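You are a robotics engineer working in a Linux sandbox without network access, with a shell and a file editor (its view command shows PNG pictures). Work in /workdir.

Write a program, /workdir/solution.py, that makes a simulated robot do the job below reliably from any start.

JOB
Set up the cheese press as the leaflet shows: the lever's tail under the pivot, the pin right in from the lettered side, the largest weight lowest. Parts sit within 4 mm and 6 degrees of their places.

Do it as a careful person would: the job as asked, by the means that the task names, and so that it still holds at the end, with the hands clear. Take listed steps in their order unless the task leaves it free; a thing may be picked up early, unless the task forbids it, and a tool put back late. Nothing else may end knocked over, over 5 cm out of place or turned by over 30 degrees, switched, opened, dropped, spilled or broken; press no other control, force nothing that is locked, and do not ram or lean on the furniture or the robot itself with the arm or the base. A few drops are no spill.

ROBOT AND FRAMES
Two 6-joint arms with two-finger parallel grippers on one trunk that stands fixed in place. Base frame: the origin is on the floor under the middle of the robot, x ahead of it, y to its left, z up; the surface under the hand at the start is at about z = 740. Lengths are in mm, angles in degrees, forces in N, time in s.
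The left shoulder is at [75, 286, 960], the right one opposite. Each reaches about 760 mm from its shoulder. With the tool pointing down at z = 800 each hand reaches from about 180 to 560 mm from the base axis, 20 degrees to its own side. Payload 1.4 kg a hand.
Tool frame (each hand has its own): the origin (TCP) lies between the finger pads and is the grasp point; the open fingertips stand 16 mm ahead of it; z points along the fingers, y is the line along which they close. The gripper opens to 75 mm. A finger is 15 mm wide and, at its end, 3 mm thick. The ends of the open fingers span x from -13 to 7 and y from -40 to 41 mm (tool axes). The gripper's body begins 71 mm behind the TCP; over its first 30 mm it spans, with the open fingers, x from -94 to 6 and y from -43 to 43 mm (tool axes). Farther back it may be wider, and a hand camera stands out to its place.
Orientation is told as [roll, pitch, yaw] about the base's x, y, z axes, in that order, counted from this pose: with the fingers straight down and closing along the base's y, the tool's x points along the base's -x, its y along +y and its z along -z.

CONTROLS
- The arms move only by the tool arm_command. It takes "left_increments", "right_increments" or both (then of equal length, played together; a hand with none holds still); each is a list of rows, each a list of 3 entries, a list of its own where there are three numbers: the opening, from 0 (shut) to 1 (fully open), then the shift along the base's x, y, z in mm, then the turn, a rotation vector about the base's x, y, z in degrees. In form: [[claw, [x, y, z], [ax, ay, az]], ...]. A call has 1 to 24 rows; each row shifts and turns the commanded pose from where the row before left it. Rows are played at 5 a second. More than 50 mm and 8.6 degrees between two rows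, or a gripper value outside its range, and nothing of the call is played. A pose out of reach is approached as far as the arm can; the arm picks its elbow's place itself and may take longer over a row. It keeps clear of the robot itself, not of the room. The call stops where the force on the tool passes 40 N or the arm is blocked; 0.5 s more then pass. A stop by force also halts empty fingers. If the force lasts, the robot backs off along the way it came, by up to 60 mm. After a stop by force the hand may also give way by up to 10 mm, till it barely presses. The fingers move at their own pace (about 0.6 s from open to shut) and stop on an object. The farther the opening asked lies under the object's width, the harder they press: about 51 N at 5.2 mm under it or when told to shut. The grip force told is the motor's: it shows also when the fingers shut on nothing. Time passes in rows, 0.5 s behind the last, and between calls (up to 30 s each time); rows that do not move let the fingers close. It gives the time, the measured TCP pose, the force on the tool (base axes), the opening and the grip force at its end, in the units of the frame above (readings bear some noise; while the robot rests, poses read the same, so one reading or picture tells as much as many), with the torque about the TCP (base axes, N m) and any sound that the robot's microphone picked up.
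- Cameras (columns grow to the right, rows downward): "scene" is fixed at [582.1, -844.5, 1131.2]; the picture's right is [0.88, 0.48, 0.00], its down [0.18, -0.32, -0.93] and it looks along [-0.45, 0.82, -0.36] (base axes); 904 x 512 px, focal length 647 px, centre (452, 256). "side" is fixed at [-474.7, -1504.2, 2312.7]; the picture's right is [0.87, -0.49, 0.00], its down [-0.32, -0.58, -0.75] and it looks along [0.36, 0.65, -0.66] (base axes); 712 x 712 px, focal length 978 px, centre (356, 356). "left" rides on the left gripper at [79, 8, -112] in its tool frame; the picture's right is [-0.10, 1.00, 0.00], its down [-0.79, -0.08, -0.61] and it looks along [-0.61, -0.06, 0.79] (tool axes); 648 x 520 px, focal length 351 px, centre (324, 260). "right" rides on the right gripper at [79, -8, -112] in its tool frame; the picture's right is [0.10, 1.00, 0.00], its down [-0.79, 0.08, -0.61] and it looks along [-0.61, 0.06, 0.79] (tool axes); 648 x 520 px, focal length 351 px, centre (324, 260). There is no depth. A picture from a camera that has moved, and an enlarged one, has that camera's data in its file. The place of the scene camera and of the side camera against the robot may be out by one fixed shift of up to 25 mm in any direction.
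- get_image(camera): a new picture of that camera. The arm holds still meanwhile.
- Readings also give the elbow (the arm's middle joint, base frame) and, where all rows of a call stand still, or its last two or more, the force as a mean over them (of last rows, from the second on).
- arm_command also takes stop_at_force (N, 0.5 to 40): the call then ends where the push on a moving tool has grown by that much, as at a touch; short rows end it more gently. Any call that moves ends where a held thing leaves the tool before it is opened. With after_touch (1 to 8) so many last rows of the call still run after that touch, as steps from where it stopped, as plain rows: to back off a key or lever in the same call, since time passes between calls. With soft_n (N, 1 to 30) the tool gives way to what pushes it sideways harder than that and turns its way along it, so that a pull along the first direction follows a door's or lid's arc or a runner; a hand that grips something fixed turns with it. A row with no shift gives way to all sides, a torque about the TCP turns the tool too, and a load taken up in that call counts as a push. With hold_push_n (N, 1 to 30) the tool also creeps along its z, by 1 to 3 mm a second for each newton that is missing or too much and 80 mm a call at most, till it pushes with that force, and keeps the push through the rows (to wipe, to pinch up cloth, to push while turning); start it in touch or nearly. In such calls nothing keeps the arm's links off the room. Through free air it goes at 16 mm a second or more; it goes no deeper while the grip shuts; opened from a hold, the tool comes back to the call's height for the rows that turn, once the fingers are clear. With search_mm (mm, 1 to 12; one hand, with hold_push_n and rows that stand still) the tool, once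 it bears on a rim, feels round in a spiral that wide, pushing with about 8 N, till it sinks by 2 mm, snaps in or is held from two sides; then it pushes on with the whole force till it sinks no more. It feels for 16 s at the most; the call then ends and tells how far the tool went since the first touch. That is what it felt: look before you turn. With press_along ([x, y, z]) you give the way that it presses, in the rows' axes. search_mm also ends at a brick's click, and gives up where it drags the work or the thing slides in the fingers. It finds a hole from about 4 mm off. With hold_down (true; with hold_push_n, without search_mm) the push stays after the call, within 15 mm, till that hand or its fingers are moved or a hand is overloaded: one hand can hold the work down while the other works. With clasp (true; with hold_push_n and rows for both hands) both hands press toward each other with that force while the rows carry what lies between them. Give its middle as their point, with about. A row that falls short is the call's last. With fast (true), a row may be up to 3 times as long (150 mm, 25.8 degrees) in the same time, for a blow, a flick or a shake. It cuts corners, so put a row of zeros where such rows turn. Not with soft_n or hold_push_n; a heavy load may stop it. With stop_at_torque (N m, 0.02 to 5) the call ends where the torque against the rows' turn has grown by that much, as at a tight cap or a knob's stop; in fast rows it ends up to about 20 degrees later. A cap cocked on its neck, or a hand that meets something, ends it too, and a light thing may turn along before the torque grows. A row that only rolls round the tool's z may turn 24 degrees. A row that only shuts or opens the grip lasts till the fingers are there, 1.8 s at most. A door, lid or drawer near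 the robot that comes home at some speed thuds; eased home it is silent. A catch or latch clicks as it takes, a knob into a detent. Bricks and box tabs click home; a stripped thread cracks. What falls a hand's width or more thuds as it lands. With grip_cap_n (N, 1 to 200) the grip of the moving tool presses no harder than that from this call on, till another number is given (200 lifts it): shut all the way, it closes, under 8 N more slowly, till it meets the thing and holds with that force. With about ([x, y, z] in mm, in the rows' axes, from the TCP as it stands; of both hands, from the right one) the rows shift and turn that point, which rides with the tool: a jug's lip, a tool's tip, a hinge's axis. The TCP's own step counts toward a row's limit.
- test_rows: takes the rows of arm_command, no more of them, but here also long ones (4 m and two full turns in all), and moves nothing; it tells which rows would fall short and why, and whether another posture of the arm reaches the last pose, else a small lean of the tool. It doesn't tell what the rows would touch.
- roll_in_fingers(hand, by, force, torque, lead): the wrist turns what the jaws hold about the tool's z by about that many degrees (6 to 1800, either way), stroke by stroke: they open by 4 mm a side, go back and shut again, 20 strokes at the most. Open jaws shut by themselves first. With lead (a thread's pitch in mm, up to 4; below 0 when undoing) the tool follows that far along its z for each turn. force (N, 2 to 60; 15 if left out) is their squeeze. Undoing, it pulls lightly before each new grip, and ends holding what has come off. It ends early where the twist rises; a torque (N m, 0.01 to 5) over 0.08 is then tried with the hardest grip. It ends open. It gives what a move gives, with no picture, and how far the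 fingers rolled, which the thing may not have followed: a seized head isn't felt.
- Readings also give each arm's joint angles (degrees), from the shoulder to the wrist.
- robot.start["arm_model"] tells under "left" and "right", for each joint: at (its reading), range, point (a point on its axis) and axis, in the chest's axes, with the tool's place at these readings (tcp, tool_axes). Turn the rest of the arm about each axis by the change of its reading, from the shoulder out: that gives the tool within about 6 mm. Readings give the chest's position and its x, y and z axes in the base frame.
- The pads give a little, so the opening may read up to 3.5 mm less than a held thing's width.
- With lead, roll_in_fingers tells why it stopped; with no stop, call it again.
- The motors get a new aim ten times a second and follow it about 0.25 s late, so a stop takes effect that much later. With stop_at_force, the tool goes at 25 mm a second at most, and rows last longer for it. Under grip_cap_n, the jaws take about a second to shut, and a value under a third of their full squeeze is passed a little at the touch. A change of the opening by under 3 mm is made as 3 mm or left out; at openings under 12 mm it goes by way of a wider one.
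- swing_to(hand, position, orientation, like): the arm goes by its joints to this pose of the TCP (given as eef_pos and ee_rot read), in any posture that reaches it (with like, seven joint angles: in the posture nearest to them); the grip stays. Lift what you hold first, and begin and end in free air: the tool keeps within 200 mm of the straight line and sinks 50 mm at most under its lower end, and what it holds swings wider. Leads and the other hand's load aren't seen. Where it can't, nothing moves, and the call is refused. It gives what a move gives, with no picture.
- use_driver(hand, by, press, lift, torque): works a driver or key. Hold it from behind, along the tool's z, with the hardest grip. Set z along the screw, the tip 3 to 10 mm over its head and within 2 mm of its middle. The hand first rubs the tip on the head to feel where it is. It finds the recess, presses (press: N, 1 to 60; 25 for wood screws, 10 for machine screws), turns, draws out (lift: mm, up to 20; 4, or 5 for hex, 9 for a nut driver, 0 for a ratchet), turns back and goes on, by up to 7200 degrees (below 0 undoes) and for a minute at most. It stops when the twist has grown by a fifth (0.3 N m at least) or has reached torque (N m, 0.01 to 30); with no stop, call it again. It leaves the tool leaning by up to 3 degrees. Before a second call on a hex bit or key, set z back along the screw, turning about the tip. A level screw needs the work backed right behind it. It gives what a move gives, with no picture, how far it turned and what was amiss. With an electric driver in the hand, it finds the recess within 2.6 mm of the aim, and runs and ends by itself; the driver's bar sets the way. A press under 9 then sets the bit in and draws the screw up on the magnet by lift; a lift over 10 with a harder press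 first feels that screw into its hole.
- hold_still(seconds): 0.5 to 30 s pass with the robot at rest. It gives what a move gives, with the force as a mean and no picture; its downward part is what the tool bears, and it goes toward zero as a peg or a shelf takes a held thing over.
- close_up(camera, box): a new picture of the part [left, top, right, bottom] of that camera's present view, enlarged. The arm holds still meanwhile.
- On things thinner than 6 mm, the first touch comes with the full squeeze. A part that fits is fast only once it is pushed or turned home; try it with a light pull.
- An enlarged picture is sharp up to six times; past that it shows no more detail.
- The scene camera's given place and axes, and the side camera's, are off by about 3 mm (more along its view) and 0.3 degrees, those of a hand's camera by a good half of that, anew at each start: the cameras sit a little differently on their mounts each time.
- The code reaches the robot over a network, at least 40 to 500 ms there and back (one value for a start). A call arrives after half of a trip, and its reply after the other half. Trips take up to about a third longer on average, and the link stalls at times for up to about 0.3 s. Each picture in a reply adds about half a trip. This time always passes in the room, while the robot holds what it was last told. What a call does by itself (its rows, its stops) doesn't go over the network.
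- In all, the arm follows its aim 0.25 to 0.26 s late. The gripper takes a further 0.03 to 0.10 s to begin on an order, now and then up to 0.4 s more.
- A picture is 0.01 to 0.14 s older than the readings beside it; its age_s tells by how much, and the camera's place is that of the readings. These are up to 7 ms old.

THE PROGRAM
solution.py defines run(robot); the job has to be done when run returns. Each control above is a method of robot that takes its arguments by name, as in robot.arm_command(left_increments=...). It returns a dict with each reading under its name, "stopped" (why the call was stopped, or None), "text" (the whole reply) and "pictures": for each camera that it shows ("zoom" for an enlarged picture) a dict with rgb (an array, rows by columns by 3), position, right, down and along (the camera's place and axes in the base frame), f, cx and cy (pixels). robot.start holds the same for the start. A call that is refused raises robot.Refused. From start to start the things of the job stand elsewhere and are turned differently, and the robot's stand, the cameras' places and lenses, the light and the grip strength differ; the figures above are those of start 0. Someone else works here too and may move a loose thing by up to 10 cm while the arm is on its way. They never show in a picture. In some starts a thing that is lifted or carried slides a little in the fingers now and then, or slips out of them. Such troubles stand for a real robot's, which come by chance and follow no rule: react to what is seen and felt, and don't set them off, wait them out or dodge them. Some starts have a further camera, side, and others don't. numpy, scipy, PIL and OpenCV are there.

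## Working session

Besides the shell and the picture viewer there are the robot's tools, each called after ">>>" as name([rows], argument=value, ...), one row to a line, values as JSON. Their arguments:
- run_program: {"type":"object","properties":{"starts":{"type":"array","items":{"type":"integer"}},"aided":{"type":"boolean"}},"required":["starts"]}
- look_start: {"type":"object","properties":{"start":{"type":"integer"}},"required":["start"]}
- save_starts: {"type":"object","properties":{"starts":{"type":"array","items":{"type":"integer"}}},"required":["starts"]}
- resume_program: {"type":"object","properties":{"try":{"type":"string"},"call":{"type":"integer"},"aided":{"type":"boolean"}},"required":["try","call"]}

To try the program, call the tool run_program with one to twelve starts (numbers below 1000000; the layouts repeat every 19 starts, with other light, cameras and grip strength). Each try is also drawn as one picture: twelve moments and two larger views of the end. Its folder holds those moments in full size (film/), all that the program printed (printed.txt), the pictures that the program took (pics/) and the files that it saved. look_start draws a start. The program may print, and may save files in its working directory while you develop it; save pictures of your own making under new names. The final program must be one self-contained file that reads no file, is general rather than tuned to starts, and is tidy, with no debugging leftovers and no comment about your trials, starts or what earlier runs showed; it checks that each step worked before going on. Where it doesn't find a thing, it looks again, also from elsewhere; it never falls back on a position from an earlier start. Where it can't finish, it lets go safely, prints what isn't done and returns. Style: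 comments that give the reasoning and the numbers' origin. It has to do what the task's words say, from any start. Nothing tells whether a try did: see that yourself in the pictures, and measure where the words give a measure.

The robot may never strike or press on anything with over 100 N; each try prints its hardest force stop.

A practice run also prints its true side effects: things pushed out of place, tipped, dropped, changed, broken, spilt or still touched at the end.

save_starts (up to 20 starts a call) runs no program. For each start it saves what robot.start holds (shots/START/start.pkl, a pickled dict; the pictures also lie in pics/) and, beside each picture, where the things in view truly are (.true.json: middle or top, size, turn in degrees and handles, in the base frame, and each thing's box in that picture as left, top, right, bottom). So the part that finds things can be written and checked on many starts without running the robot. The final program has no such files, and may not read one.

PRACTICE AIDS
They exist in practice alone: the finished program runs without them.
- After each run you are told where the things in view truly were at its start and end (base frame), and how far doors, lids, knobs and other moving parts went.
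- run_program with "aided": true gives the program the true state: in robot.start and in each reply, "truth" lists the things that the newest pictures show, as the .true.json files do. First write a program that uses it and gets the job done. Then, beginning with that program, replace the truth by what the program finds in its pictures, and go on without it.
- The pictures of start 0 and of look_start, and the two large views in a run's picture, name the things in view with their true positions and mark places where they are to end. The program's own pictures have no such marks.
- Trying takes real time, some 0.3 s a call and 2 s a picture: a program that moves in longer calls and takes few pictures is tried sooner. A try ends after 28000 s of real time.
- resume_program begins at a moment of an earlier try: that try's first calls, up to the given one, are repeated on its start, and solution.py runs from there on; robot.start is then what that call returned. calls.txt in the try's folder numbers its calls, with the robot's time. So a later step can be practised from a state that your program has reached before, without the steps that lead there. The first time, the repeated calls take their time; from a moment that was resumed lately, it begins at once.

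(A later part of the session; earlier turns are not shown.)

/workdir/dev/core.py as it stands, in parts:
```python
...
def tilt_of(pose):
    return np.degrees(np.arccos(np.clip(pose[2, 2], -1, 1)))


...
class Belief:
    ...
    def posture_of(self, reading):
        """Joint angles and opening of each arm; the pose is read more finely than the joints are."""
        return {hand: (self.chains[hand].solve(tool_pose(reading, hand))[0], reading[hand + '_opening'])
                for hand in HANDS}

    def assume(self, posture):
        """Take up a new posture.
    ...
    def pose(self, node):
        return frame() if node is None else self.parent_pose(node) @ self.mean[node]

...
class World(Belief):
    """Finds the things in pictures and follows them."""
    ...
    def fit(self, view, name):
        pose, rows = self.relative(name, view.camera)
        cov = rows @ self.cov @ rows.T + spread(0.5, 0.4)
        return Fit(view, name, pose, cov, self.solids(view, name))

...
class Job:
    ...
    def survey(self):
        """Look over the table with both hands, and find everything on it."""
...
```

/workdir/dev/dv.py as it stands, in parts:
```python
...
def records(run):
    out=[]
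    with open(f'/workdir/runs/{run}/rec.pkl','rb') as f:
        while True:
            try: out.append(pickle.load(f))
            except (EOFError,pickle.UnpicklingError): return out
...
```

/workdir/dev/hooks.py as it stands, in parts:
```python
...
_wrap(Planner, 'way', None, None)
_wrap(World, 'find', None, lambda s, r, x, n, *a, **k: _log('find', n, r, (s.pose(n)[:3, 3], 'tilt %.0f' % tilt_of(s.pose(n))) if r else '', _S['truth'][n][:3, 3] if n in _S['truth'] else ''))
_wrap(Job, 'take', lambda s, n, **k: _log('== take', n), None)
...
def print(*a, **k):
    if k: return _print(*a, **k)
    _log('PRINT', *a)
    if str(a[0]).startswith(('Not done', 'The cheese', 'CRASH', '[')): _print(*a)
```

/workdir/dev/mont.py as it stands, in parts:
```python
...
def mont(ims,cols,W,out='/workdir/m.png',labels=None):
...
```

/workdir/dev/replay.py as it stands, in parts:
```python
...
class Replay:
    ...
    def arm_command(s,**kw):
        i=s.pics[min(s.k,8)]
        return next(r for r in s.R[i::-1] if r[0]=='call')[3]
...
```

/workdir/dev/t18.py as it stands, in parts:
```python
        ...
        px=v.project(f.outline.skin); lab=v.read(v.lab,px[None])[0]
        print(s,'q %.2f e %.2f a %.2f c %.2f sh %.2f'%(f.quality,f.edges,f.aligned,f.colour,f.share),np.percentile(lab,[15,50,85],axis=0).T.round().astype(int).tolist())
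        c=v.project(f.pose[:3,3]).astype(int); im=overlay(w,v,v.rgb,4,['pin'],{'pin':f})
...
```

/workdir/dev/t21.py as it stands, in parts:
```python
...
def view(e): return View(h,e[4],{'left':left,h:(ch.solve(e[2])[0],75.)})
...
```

```bash
cd /workdir/dev; cat t54.py; cat mont.py; cat cr2.py; cat crop.py
```

```text
"""t54.py RUN names n... : whole picture raw + overlay"""
from dv import *
R=records(sys.argv[1]); ims=[]; L=[]; names=None if sys.argv[2]=='all' else sys.argv[2].replace('_',' ').split(',')
for n in map(int,sys.argv[3:]):
    w,v,T=at_look(R,n); w.study(v); ims+=[overlay(w,v,v.rgb,1.4 if len(sys.argv)<8 else 1,names)]; L+=[n]
mont(ims,2 if len(ims)<5 else 3,900 if len(ims)<5 else 648,labels=L)
import sys,pickle,cv2,numpy as np
def mont(ims,cols,W,out='/workdir/m.png',labels=None):
    H=max(int(round(i.shape[0]*W/i.shape[1])) for i in ims)
    rows=(len(ims)+cols-1)//cols
    m=np.zeros((rows*H,cols*W,3),np.uint8)
    for k,i in enumerate(ims):
        h=int(round(i.shape[0]*W/i.shape[1]))
        j=cv2.resize(np.ascontiguousarray(i),(W,h),interpolation=cv2.INTER_AREA if W<i.shape[1] else cv2.INTER_CUBIC)
        if labels: cv2.putText(j,str(labels[k]),(3,14),0,.5,(255,0,255),1,cv2.LINE_AA)
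        m[(k//cols)*H:(k//cols)*H+h,(k%cols)*W:(k%cols+1)*W]=j
    cv2.imwrite(out,m[:,:,::-1])
"""cr2.py name halfmm cols W RUN:n ... : crops round a part's origin from several runs (n<0 raw)"""
from dv import *
name=sys.argv[1].replace('_',' '); ims=[]; L=[]; RR={}
for a in sys.argv[5:]:
    run,n=a.split(':'); n=int(n)
    if run not in RR: RR={run:records(run)}
    w,v,T=at_look(RR[run],abs(n)); f=w.study(v)
    p=w.relative(name,v.camera)[0][:3,3]; h=int(min(float(sys.argv[2])*v.focal/p[2],*(v.size//2))); s=max(1,int(sys.argv[4])/(2*h))
    c=np.clip(v.project(p),h,v.size-h).astype(int)
    im=overlay(w,v,v.rgb,s) if n>0 else cv2.resize(v.rgb,None,fx=s,fy=s,interpolation=cv2.INTER_CUBIC)
    ims.append(im[int((c[1]-h)*s):int((c[1]+h)*s),int((c[0]-h)*s):int((c[0]+h)*s)]); L.append(a[-12:])
mont(ims,int(sys.argv[3]),int(sys.argv[4]),labels=L)
"""crop.py RUN name halfpx cols W n... : raw and overlay round a part -> m.png ; n<0 raw only"""
from dv import *
R=records(sys.argv[1]); name=sys.argv[2].replace('_',' '); h=int(sys.argv[3]); ims=[]; L=[]
for n in map(int,sys.argv[6:]):
    w,v,T=at_look(R,abs(n)); f=w.study(v) if n>0 else {}; s=max(1,int(sys.argv[5])/(2*h))
    c=v.project(apply(w.relative(name,v.camera)[0],SHAPES[name].middle)); hh=min(h,*(v.size//2)); c=np.clip(c,hh,v.size-hh).astype(int)
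    for im in [cv2.resize(v.rgb,None,fx=s,fy=s,interpolation=cv2.INTER_CUBIC)]+([overlay(w,v,v.rgb,s)] if n>0 else []):
        ims.append(im[int((c[1]-hh)*s):int((c[1]+hh)*s),int((c[0]-hh)*s):int((c[0]+hh)*s)]); L.append(abs(n))
mont(ims,int(sys.argv[4]),int(sys.argv[5]),labels=L)
```

```bash
cd /workdir/dev; export OMP_NUM_THREADS=1; cat > raw.py <<'E'
"""raw.py cols W RUN:n ... raw pictures"""
from dv import *
ims=[];L=[];RR={}
for a in sys.argv[3:]:
    run,n=a.split(':'); n=int(n)
    if run not in RR: RR={run:records(run)}
    r=next(r for r in RR[run] if r[0]=='pic' and r[1]==n); ims.append(cv2.imdecode(r[3]['rgb'],-1)); L.append(a[-12:])
mont(ims,int(sys.argv[1]),int(sys.argv[2]),labels=L)
E
python3 raw.py 4 486 022_start10:1 022_start10:2 022_start10:3 022_start10:4 022_start2:1 022_start2:2 022_start2:3 022_start2:4 022_start0:176 022_start0:179 022_start0:182 022_start0:184
```

```text
(no output)
```

View /workdir/m.png

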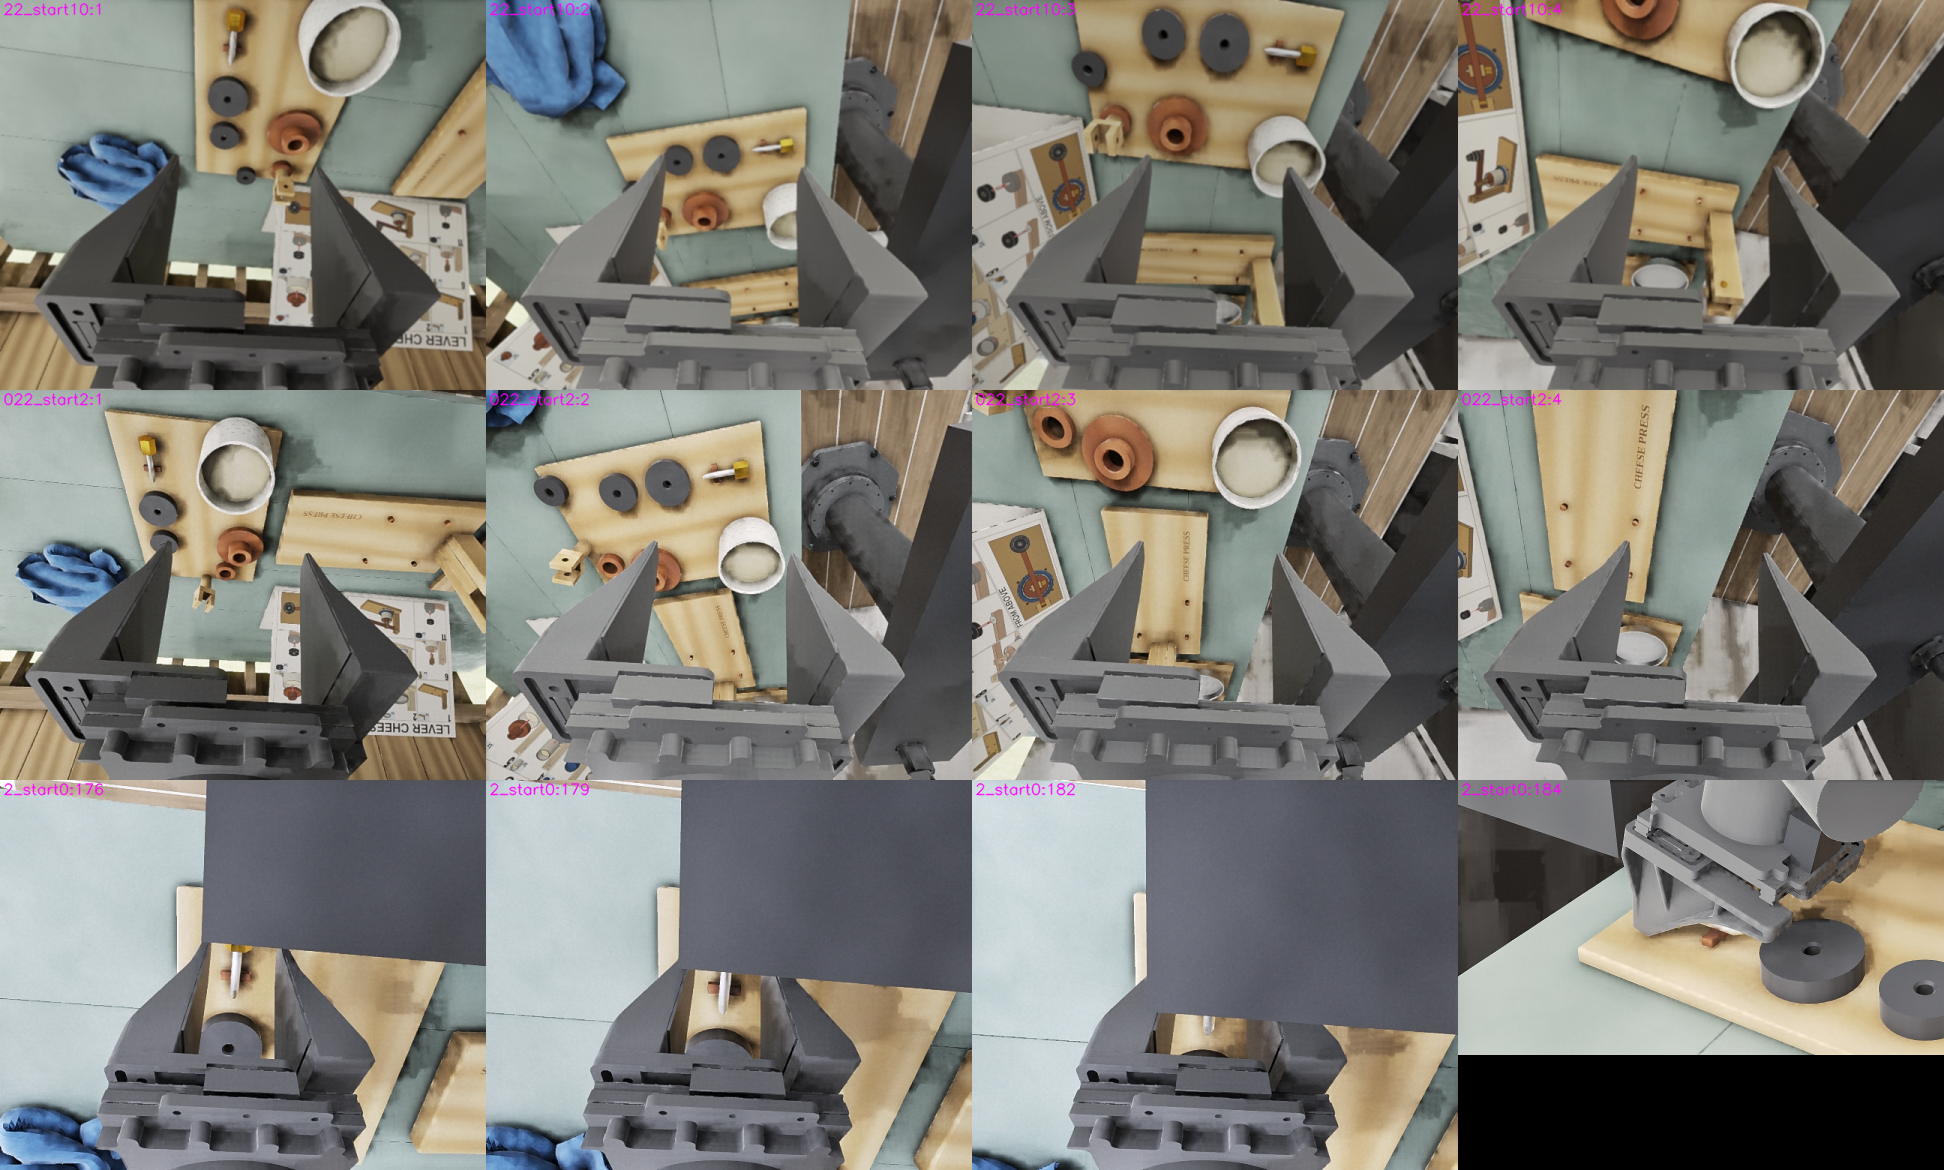

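```bash
cd /workdir/dev; export OMP_NUM_THREADS=1; cat > t64.py <<'E'
from replay import *
r=Replay(sys.argv[1]); j=Job(r); j.go_to=lambda hand,*a,**k: j.world.assume(j.world.posture_of(r.arm_command())); j.park=lambda h: j.world.assume(j.world.posture_of(r.arm_command()))
N=sys.argv[2].replace('_',' ')
os=World.support
def support(s,view,name,least,first=False):
    if name!=N: return os(s,view,name,least,first)
    s.assume(view.posture); fit=s.fit(view,name); p=s.pose(name)[:3,3]
    m=os(s,view,name,least,first)
    if m or fit.quality>.45: print('  ' if not first else '',IDX.get(id(view)),p,'tilt %.0f'%tilt_of(s.pose(name)),'q %.2f'%fit.quality,'e %.2f a %.2f c %.2f'%(fit.edges,fit.aligned,fit.colour) if fit.quality else '','sh %.2f len %.0f m %.2f'%(fit.share,fit.length,m))
    return m
World.support=support; IDX={}
op=Job.picture
def picture(s,c): v=op(s,c); IDX[id(v)]=len(IDX)+1; return v
Job.picture=picture
j.survey(); print(j.world.pose(N)[:3,3], r.T[N][:3,3], j.world.pose('leaflet')[:3,3],r.T.get('leaflet'))
E
python3 t64.py 022_start10 small_weight > /tmp/a.txt & python3 t64.py 022_start2 small_weight > /tmp/b.txt; wait; cat /tmp/a.txt /tmp/b.txt; python3 t54.py 022_start10 all 298 297
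```

```text
 1 [ 607.5 -270.   740. ] tilt 1 q 0.65 e 0.61 a 0.70 c 0.97 sh 0.64 len 94 m 0.10
   3 [ 606.5 -269.6  740.1] tilt 0 q 0.52 e 0.38 a 0.67 c 0.94 sh 0.65 len 187 m 0.01
 1 [ 597.5 -270.   750. ] tilt 0 q 0.64 e 0.60 a 0.68 c 0.83 sh 0.82 len 104 m 0.11
   3 [ 596.8 -270.6  749.6] tilt 0 q 0.55 e 0.43 a 0.67 c 0.84 sh 0.81 len 192 m 0.04
 3 [ 595. -270.  750.] tilt 0 q 0.55 e 0.43 a 0.67 c 0.84 sh 0.81 len 192 m 0.04
   1 [ 594.3 -269.4  750. ] tilt 0 q 0.64 e 0.59 a 0.68 c 0.82 sh 0.82 len 104 m 0.11
 8 [ 645.  -337.5  740. ] tilt 0 q 0.47 e 0.44 a 0.49 c 1.00 sh 0.35 len 47 m 0.00
 1 [ 592.5 -270.   754. ] tilt 2 q 0.62 e 0.56 a 0.69 c 0.72 sh 0.92 len 110 m 0.11
   3 [ 594.8 -270.6  751.4] tilt 2 q 0.56 e 0.44 a 0.68 c 0.76 sh 0.91 len 205 m 0.05
 1 [ 595. -270.  754.] tilt 1 q 0.63 e 0.59 a 0.67 c 0.81 sh 0.82 len 104 m 0.11
   3 [ 595.4 -270.7  751. ] tilt 1 q 0.55 e 0.43 a 0.68 c 0.76 sh 0.90 len 205 m 0.05
 1 [ 607.5 -270.   744. ] tilt 2 q 0.66 e 0.59 a 0.73 c 0.96 sh 0.64 len 92 m 0.10
   3 [ 605.8 -269.8  741.7] tilt 1 q 0.56 e 0.43 a 0.69 c 0.86 sh 0.81 len 192 m 0.05
 1 [ 595.  -272.5  754. ] tilt 3 q 0.64 e 0.60 a 0.69 c 0.75 sh 0.90 len 105 m 0.13
   3 [ 595.6 -271.1  750.9] tilt 1 q 0.57 e 0.45 a 0.69 c 0.67 sh 1.00 len 213 m 0.07
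 2 [ 785.  -192.5  751.2] tilt 42 q 0.69 e 0.64 a 0.74 c 0.91 sh 0.78 len 66 m 0.15
 3 [ 595.  -270.   757.7] tilt 27 q 0.62 e 0.50 a 0.73 c 0.62 sh 1.00 len 219 m 0.12
   1 [ 593.9 -269.1  758.1] tilt 27 q 0.53 e 0.42 a 0.64 c 0.56 sh 0.92 len 117 m 0.02
 3 [ 595.  -272.5  757.7] tilt 25 q 0.62 e 0.50 a 0.73 c 0.59 sh 1.00 len 227 m 0.12
   1 [ 594.4 -271.2  758.3] tilt 24 q 0.61 e 0.61 a 0.61 c 0.54 sh 0.88 len 115 m 0.10
 3 [ 595.  -272.5  754. ] tilt 21 q 0.62 e 0.50 a 0.73 c 0.55 sh 1.00 len 229 m 0.12
   1 [ 594.4 -270.5  755.5] tilt 21 q 0.59 e 0.59 a 0.60 c 0.54 sh 0.86 len 112 m 0.08
 3 [ 592.5 -270.   754. ] tilt 21 q 0.63 e 0.52 a 0.73 c 0.49 sh 1.00 len 226 m 0.13
   1 [ 593.3 -270.2  757. ] tilt 21 q 0.50 e 0.33 a 0.67 c 0.56 sh 0.92 len 114 m 0.00
 4 [690.  515.  751.2] tilt 41 q 0.62 e 0.63 a 0.62 c 0.97 sh 1.00 len 70 m 0.12
 5 [ 772.5 -237.5  747.7] tilt 25 q 0.62 e 0.63 a 0.60 c 0.60 sh 1.00 len 76 m 0.12
 5 [ 777.5 -230.   747.7] tilt 25 q 0.62 e 0.66 a 0.58 c 0.62 sh 1.00 len 76 m 0.12
 5 [ 767.5 -245.   747.7] tilt 25 q 0.54 e 0.53 a 0.55 c 0.62 sh 1.00 len 73 m 0.04
 5 [ 612.5 -115.   751.2] tilt 42 q 0.65 e 0.68 a 0.62 c 0.43 sh 1.00 len 94 m 0.15
 6 [535.  210.  751.2] tilt 36 q 0.47 e 0.39 a 0.54 c 0.72 sh 0.85 len 88 m 0.00
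 6 [787.5 212.5 751.2] tilt 41 q 0.65 e 0.67 a 0.64 c 0.73 sh 1.00 len 99 m 0.15
 6 [417.5 200.  751.2] tilt 47 q 0.57 e 0.61 a 0.54 c 0.44 sh 1.00 len 91 m 0.07
 6 [452.5 202.5 751.2] tilt 47 q 0.61 e 0.65 a 0.57 c 0.40 sh 1.00 len 91 m 0.11
 7 [ 815.  -347.5  751.2] tilt 42 q 0.78 e 0.79 a 0.76 c 1.00 sh 0.87 len 58 m 0.24
 7 [770.  -35.  751.2] tilt 41 q 0.68 e 0.70 a 0.67 c 0.66 sh 1.00 len 69 m 0.18
 7 [780.  -47.5 747.7] tilt 39 q 0.76 e 0.74 a 0.77 c 0.73 sh 1.00 len 95 m 0.26
 8 [ 650.  -330.   751.2] tilt 34 q 0.76 e 0.77 a 0.76 c 1.00 sh 0.59 len 64 m 0.16
 8 [ 745.  -607.5  747.7] tilt 30 q 0.56 e 0.60 a 0.51 c 0.78 sh 1.00 len 70 m 0.06
   1 [ 742.9 -609.6  746.9] tilt 31 q 0.65 e 0.67 a 0.63 c 0.83 sh 1.00 len 82 m 0.15
 8 [ 645.  -335.   747.7] tilt 33 q 0.82 e 0.81 a 0.82 c 1.00 sh 0.60 len 58 m 0.19
[778.9 -47.4 742. ] [ 595. -269.  750.] [627.9  88.7 729. ] [[  1.    0.    0.  623.5]
 [  0.    1.    0.   13. ]
 [  0.    0.    1.  740.5]
 [  0.    0.    0.    1. ]]
 2 [ 645. -435.  750.] tilt 1 q 0.72 e 0.68 a 0.76 c 0.86 sh 0.88 len 180 m 0.19
 2 [ 550.  -422.5  750. ] tilt 1 q 0.53 e 0.44 a 0.63 c 0.38 sh 0.53 len 98 m 0.01
 1 [675.   42.5 751.2] tilt 45 q 0.66 e 0.66 a 0.66 c 0.47 sh 1.00 len 78 m 0.16
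 1 [ 665.  -157.5  751.2] tilt 38 q 0.65 e 0.70 a 0.65 c 0.37 sh 0.84 len 60 m 0.13
   5 [ 663.8 -157.2  750.2] tilt 38 q 0.60 e 0.63 a 0.57 c 0.41 sh 1.00 len 89 m 0.10
 1 [677.5  47.5 751.2] tilt 46 q 0.67 e 0.71 a 0.64 c 0.42 sh 1.00 len 78 m 0.17
   7 [674.5  47.9 751.3] tilt 47 q 0.51 e 0.62 a 0.58 c 0.25 sh 1.00 len 102 m 0.01
 1 [ 602.5 -580.   751.2] tilt 36 q 0.51 e 0.47 a 0.66 c 0.30 sh 1.00 len 101 m 0.01
 2 [ 642.5 -435.   754. ] tilt 0 q 0.72 e 0.68 a 0.77 c 0.74 sh 1.00 len 194 m 0.22
 2 [ 642.5 -437.5  754. ] tilt 2 q 0.72 e 0.68 a 0.77 c 0.74 sh 1.00 len 193 m 0.22
 2 [ 642.5 -437.5  754. ] tilt 2 q 0.73 e 0.68 a 0.77 c 0.74 sh 1.00 len 193 m 0.23
 2 [ 642.5 -435.   754. ] tilt 0 q 0.73 e 0.68 a 0.77 c 0.75 sh 1.00 len 193 m 0.23
 3 [287.5 -10.  747.7] tilt 24 q 0.49 e 0.45 a 0.54 c 0.98 sh 0.36 len 43 m 0.00
 3 [ 235.  -260.   751.2] tilt 57 q 0.54 e 0.52 a 0.56 c 0.74 sh 1.00 len 136 m 0.04
 5 [ 662.5 -130.   751.2] tilt 37 q 0.63 e 0.69 a 0.72 c 0.29 sh 0.90 len 74 m 0.12
 5 [ 662.5 -120.   751.2] tilt 37 q 0.63 e 0.71 a 0.76 c 0.26 sh 0.68 len 57 m 0.09
 5 [ 667.5 -135.   747.7] tilt 37 q 0.68 e 0.71 a 0.78 c 0.31 sh 0.89 len 74 m 0.16
 6 [542.5 145.  751.2] tilt 43 q 0.62 e 0.58 a 0.66 c 0.43 sh 1.00 len 85 m 0.12
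 6 [447.5 142.5 751.2] tilt 36 q 0.48 e 0.61 a 0.62 c 0.18 sh 1.00 len 85 m 0.00
 7 [ 812.5 -260.   751.2] tilt 42 q 0.64 e 0.60 a 0.69 c 1.00 sh 0.53 len 54 m 0.08
 7 [ 812.5 -240.   751.2] tilt 42 q 0.59 e 0.58 a 0.59 c 1.00 sh 1.00 len 76 m 0.09
 7 [ 820.  -195.   747.7] tilt 30 q 0.59 e 0.50 a 0.67 c 0.99 sh 0.63 len 62 m 0.06
 8 [ 692.5 -357.5  747.7] tilt 32 q 0.76 e 0.70 a 0.81 c 0.97 sh 0.58 len 60 m 0.15
 8 [ 697.5 -352.5  751.2] tilt 34 q 0.73 e 0.68 a 0.79 c 0.93 sh 0.61 len 64 m 0.14
[ 645.4 -434.   748.7] [ 644. -435.  750.] [674.5  19.2 731.1] [[  1.    0.    0.  676.6]
 [ -0.    1.    0.   17.4]
 [  0.    0.    1.  740.5]
 [  0.    0.    0.    1. ]]
```

View /workdir/m.png

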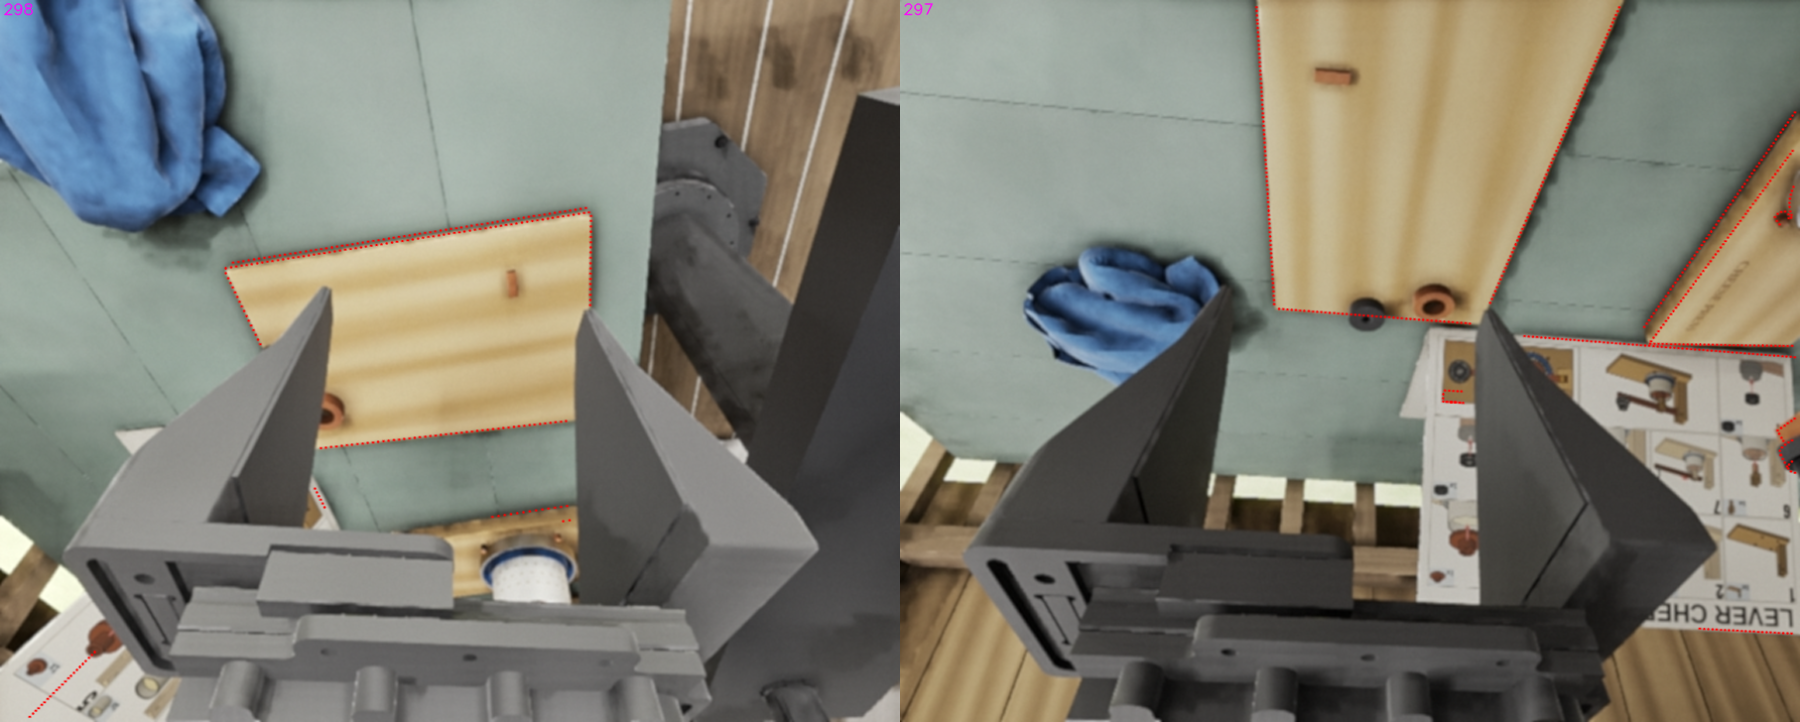

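```bash
cd /workdir/dev; export OMP_NUM_THREADS=1; python3 t64.py 022_start10 leaflet > /tmp/a.txt; cat /tmp/a.txt | head -70; python3 raw.py 3 648 022_start10:9 022_start10:5 022_start10:6 022_start10:7 022_start10:8 022_start10:3
```

```text
 9 [624.   69.6 727.2] tilt 0 q 0.79 e 0.77 a 0.81 c 0.93 sh 1.00 len 462 m 0.29
   4 [625.1  92.9 727.2] tilt 0 q 0.60 e 0.62 a 0.59 c 0.74 sh 0.30 len 402 m 0.03
   1 [625.3  90.3 727.4] tilt 0 q 0.71 e 0.66 a 0.76 c 0.73 sh 0.37 len 252 m 0.08
   8 [625.2  89.8 727.6] tilt 0 q 0.76 e 0.78 a 0.74 c 0.63 sh 0.14 len 351 m 0.00
 9 [624.  375.7 727.2] tilt 0 q 0.61 e 0.57 a 0.65 c 0.99 sh 1.00 len 378 m 0.11
   4 [628.1 371.2 727.2] tilt 0 q 0.51 e 0.48 a 0.54 c 0.54 sh 0.34 len 198 m 0.00
   1 [633.2 435.8 727.2] tilt 0 q 0.62 e 0.68 a 0.72 c 0.28 sh 0.10 len 228 m 0.00
 9 [638.  431.3 727.2] tilt 0 q 0.62 e 0.59 a 0.65 c 0.99 sh 1.00 len 360 m 0.12
   4 [633.4 436.4 727.2] tilt 0 q 0.51 e 0.49 a 0.54 c 0.53 sh 0.34 len 198 m 0.00
   1 [633.5 438.  727.2] tilt 0 q 0.60 e 0.68 a 0.74 c 0.25 sh 0.10 len 225 m 0.00
 9 [638.  556.5 727.2] tilt 0 q 0.60 e 0.57 a 0.62 c 1.00 sh 1.00 len 333 m 0.10
[627.8  88.  729.1] [623.5  13.  740.5] [627.8  88.  729.1] [[  1.    0.    0.  623.5]
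 [  0.    1.    0.   13. ]
 [  0.    0.    1.  740.5]
 [  0.    0.    0.    1. ]]
```

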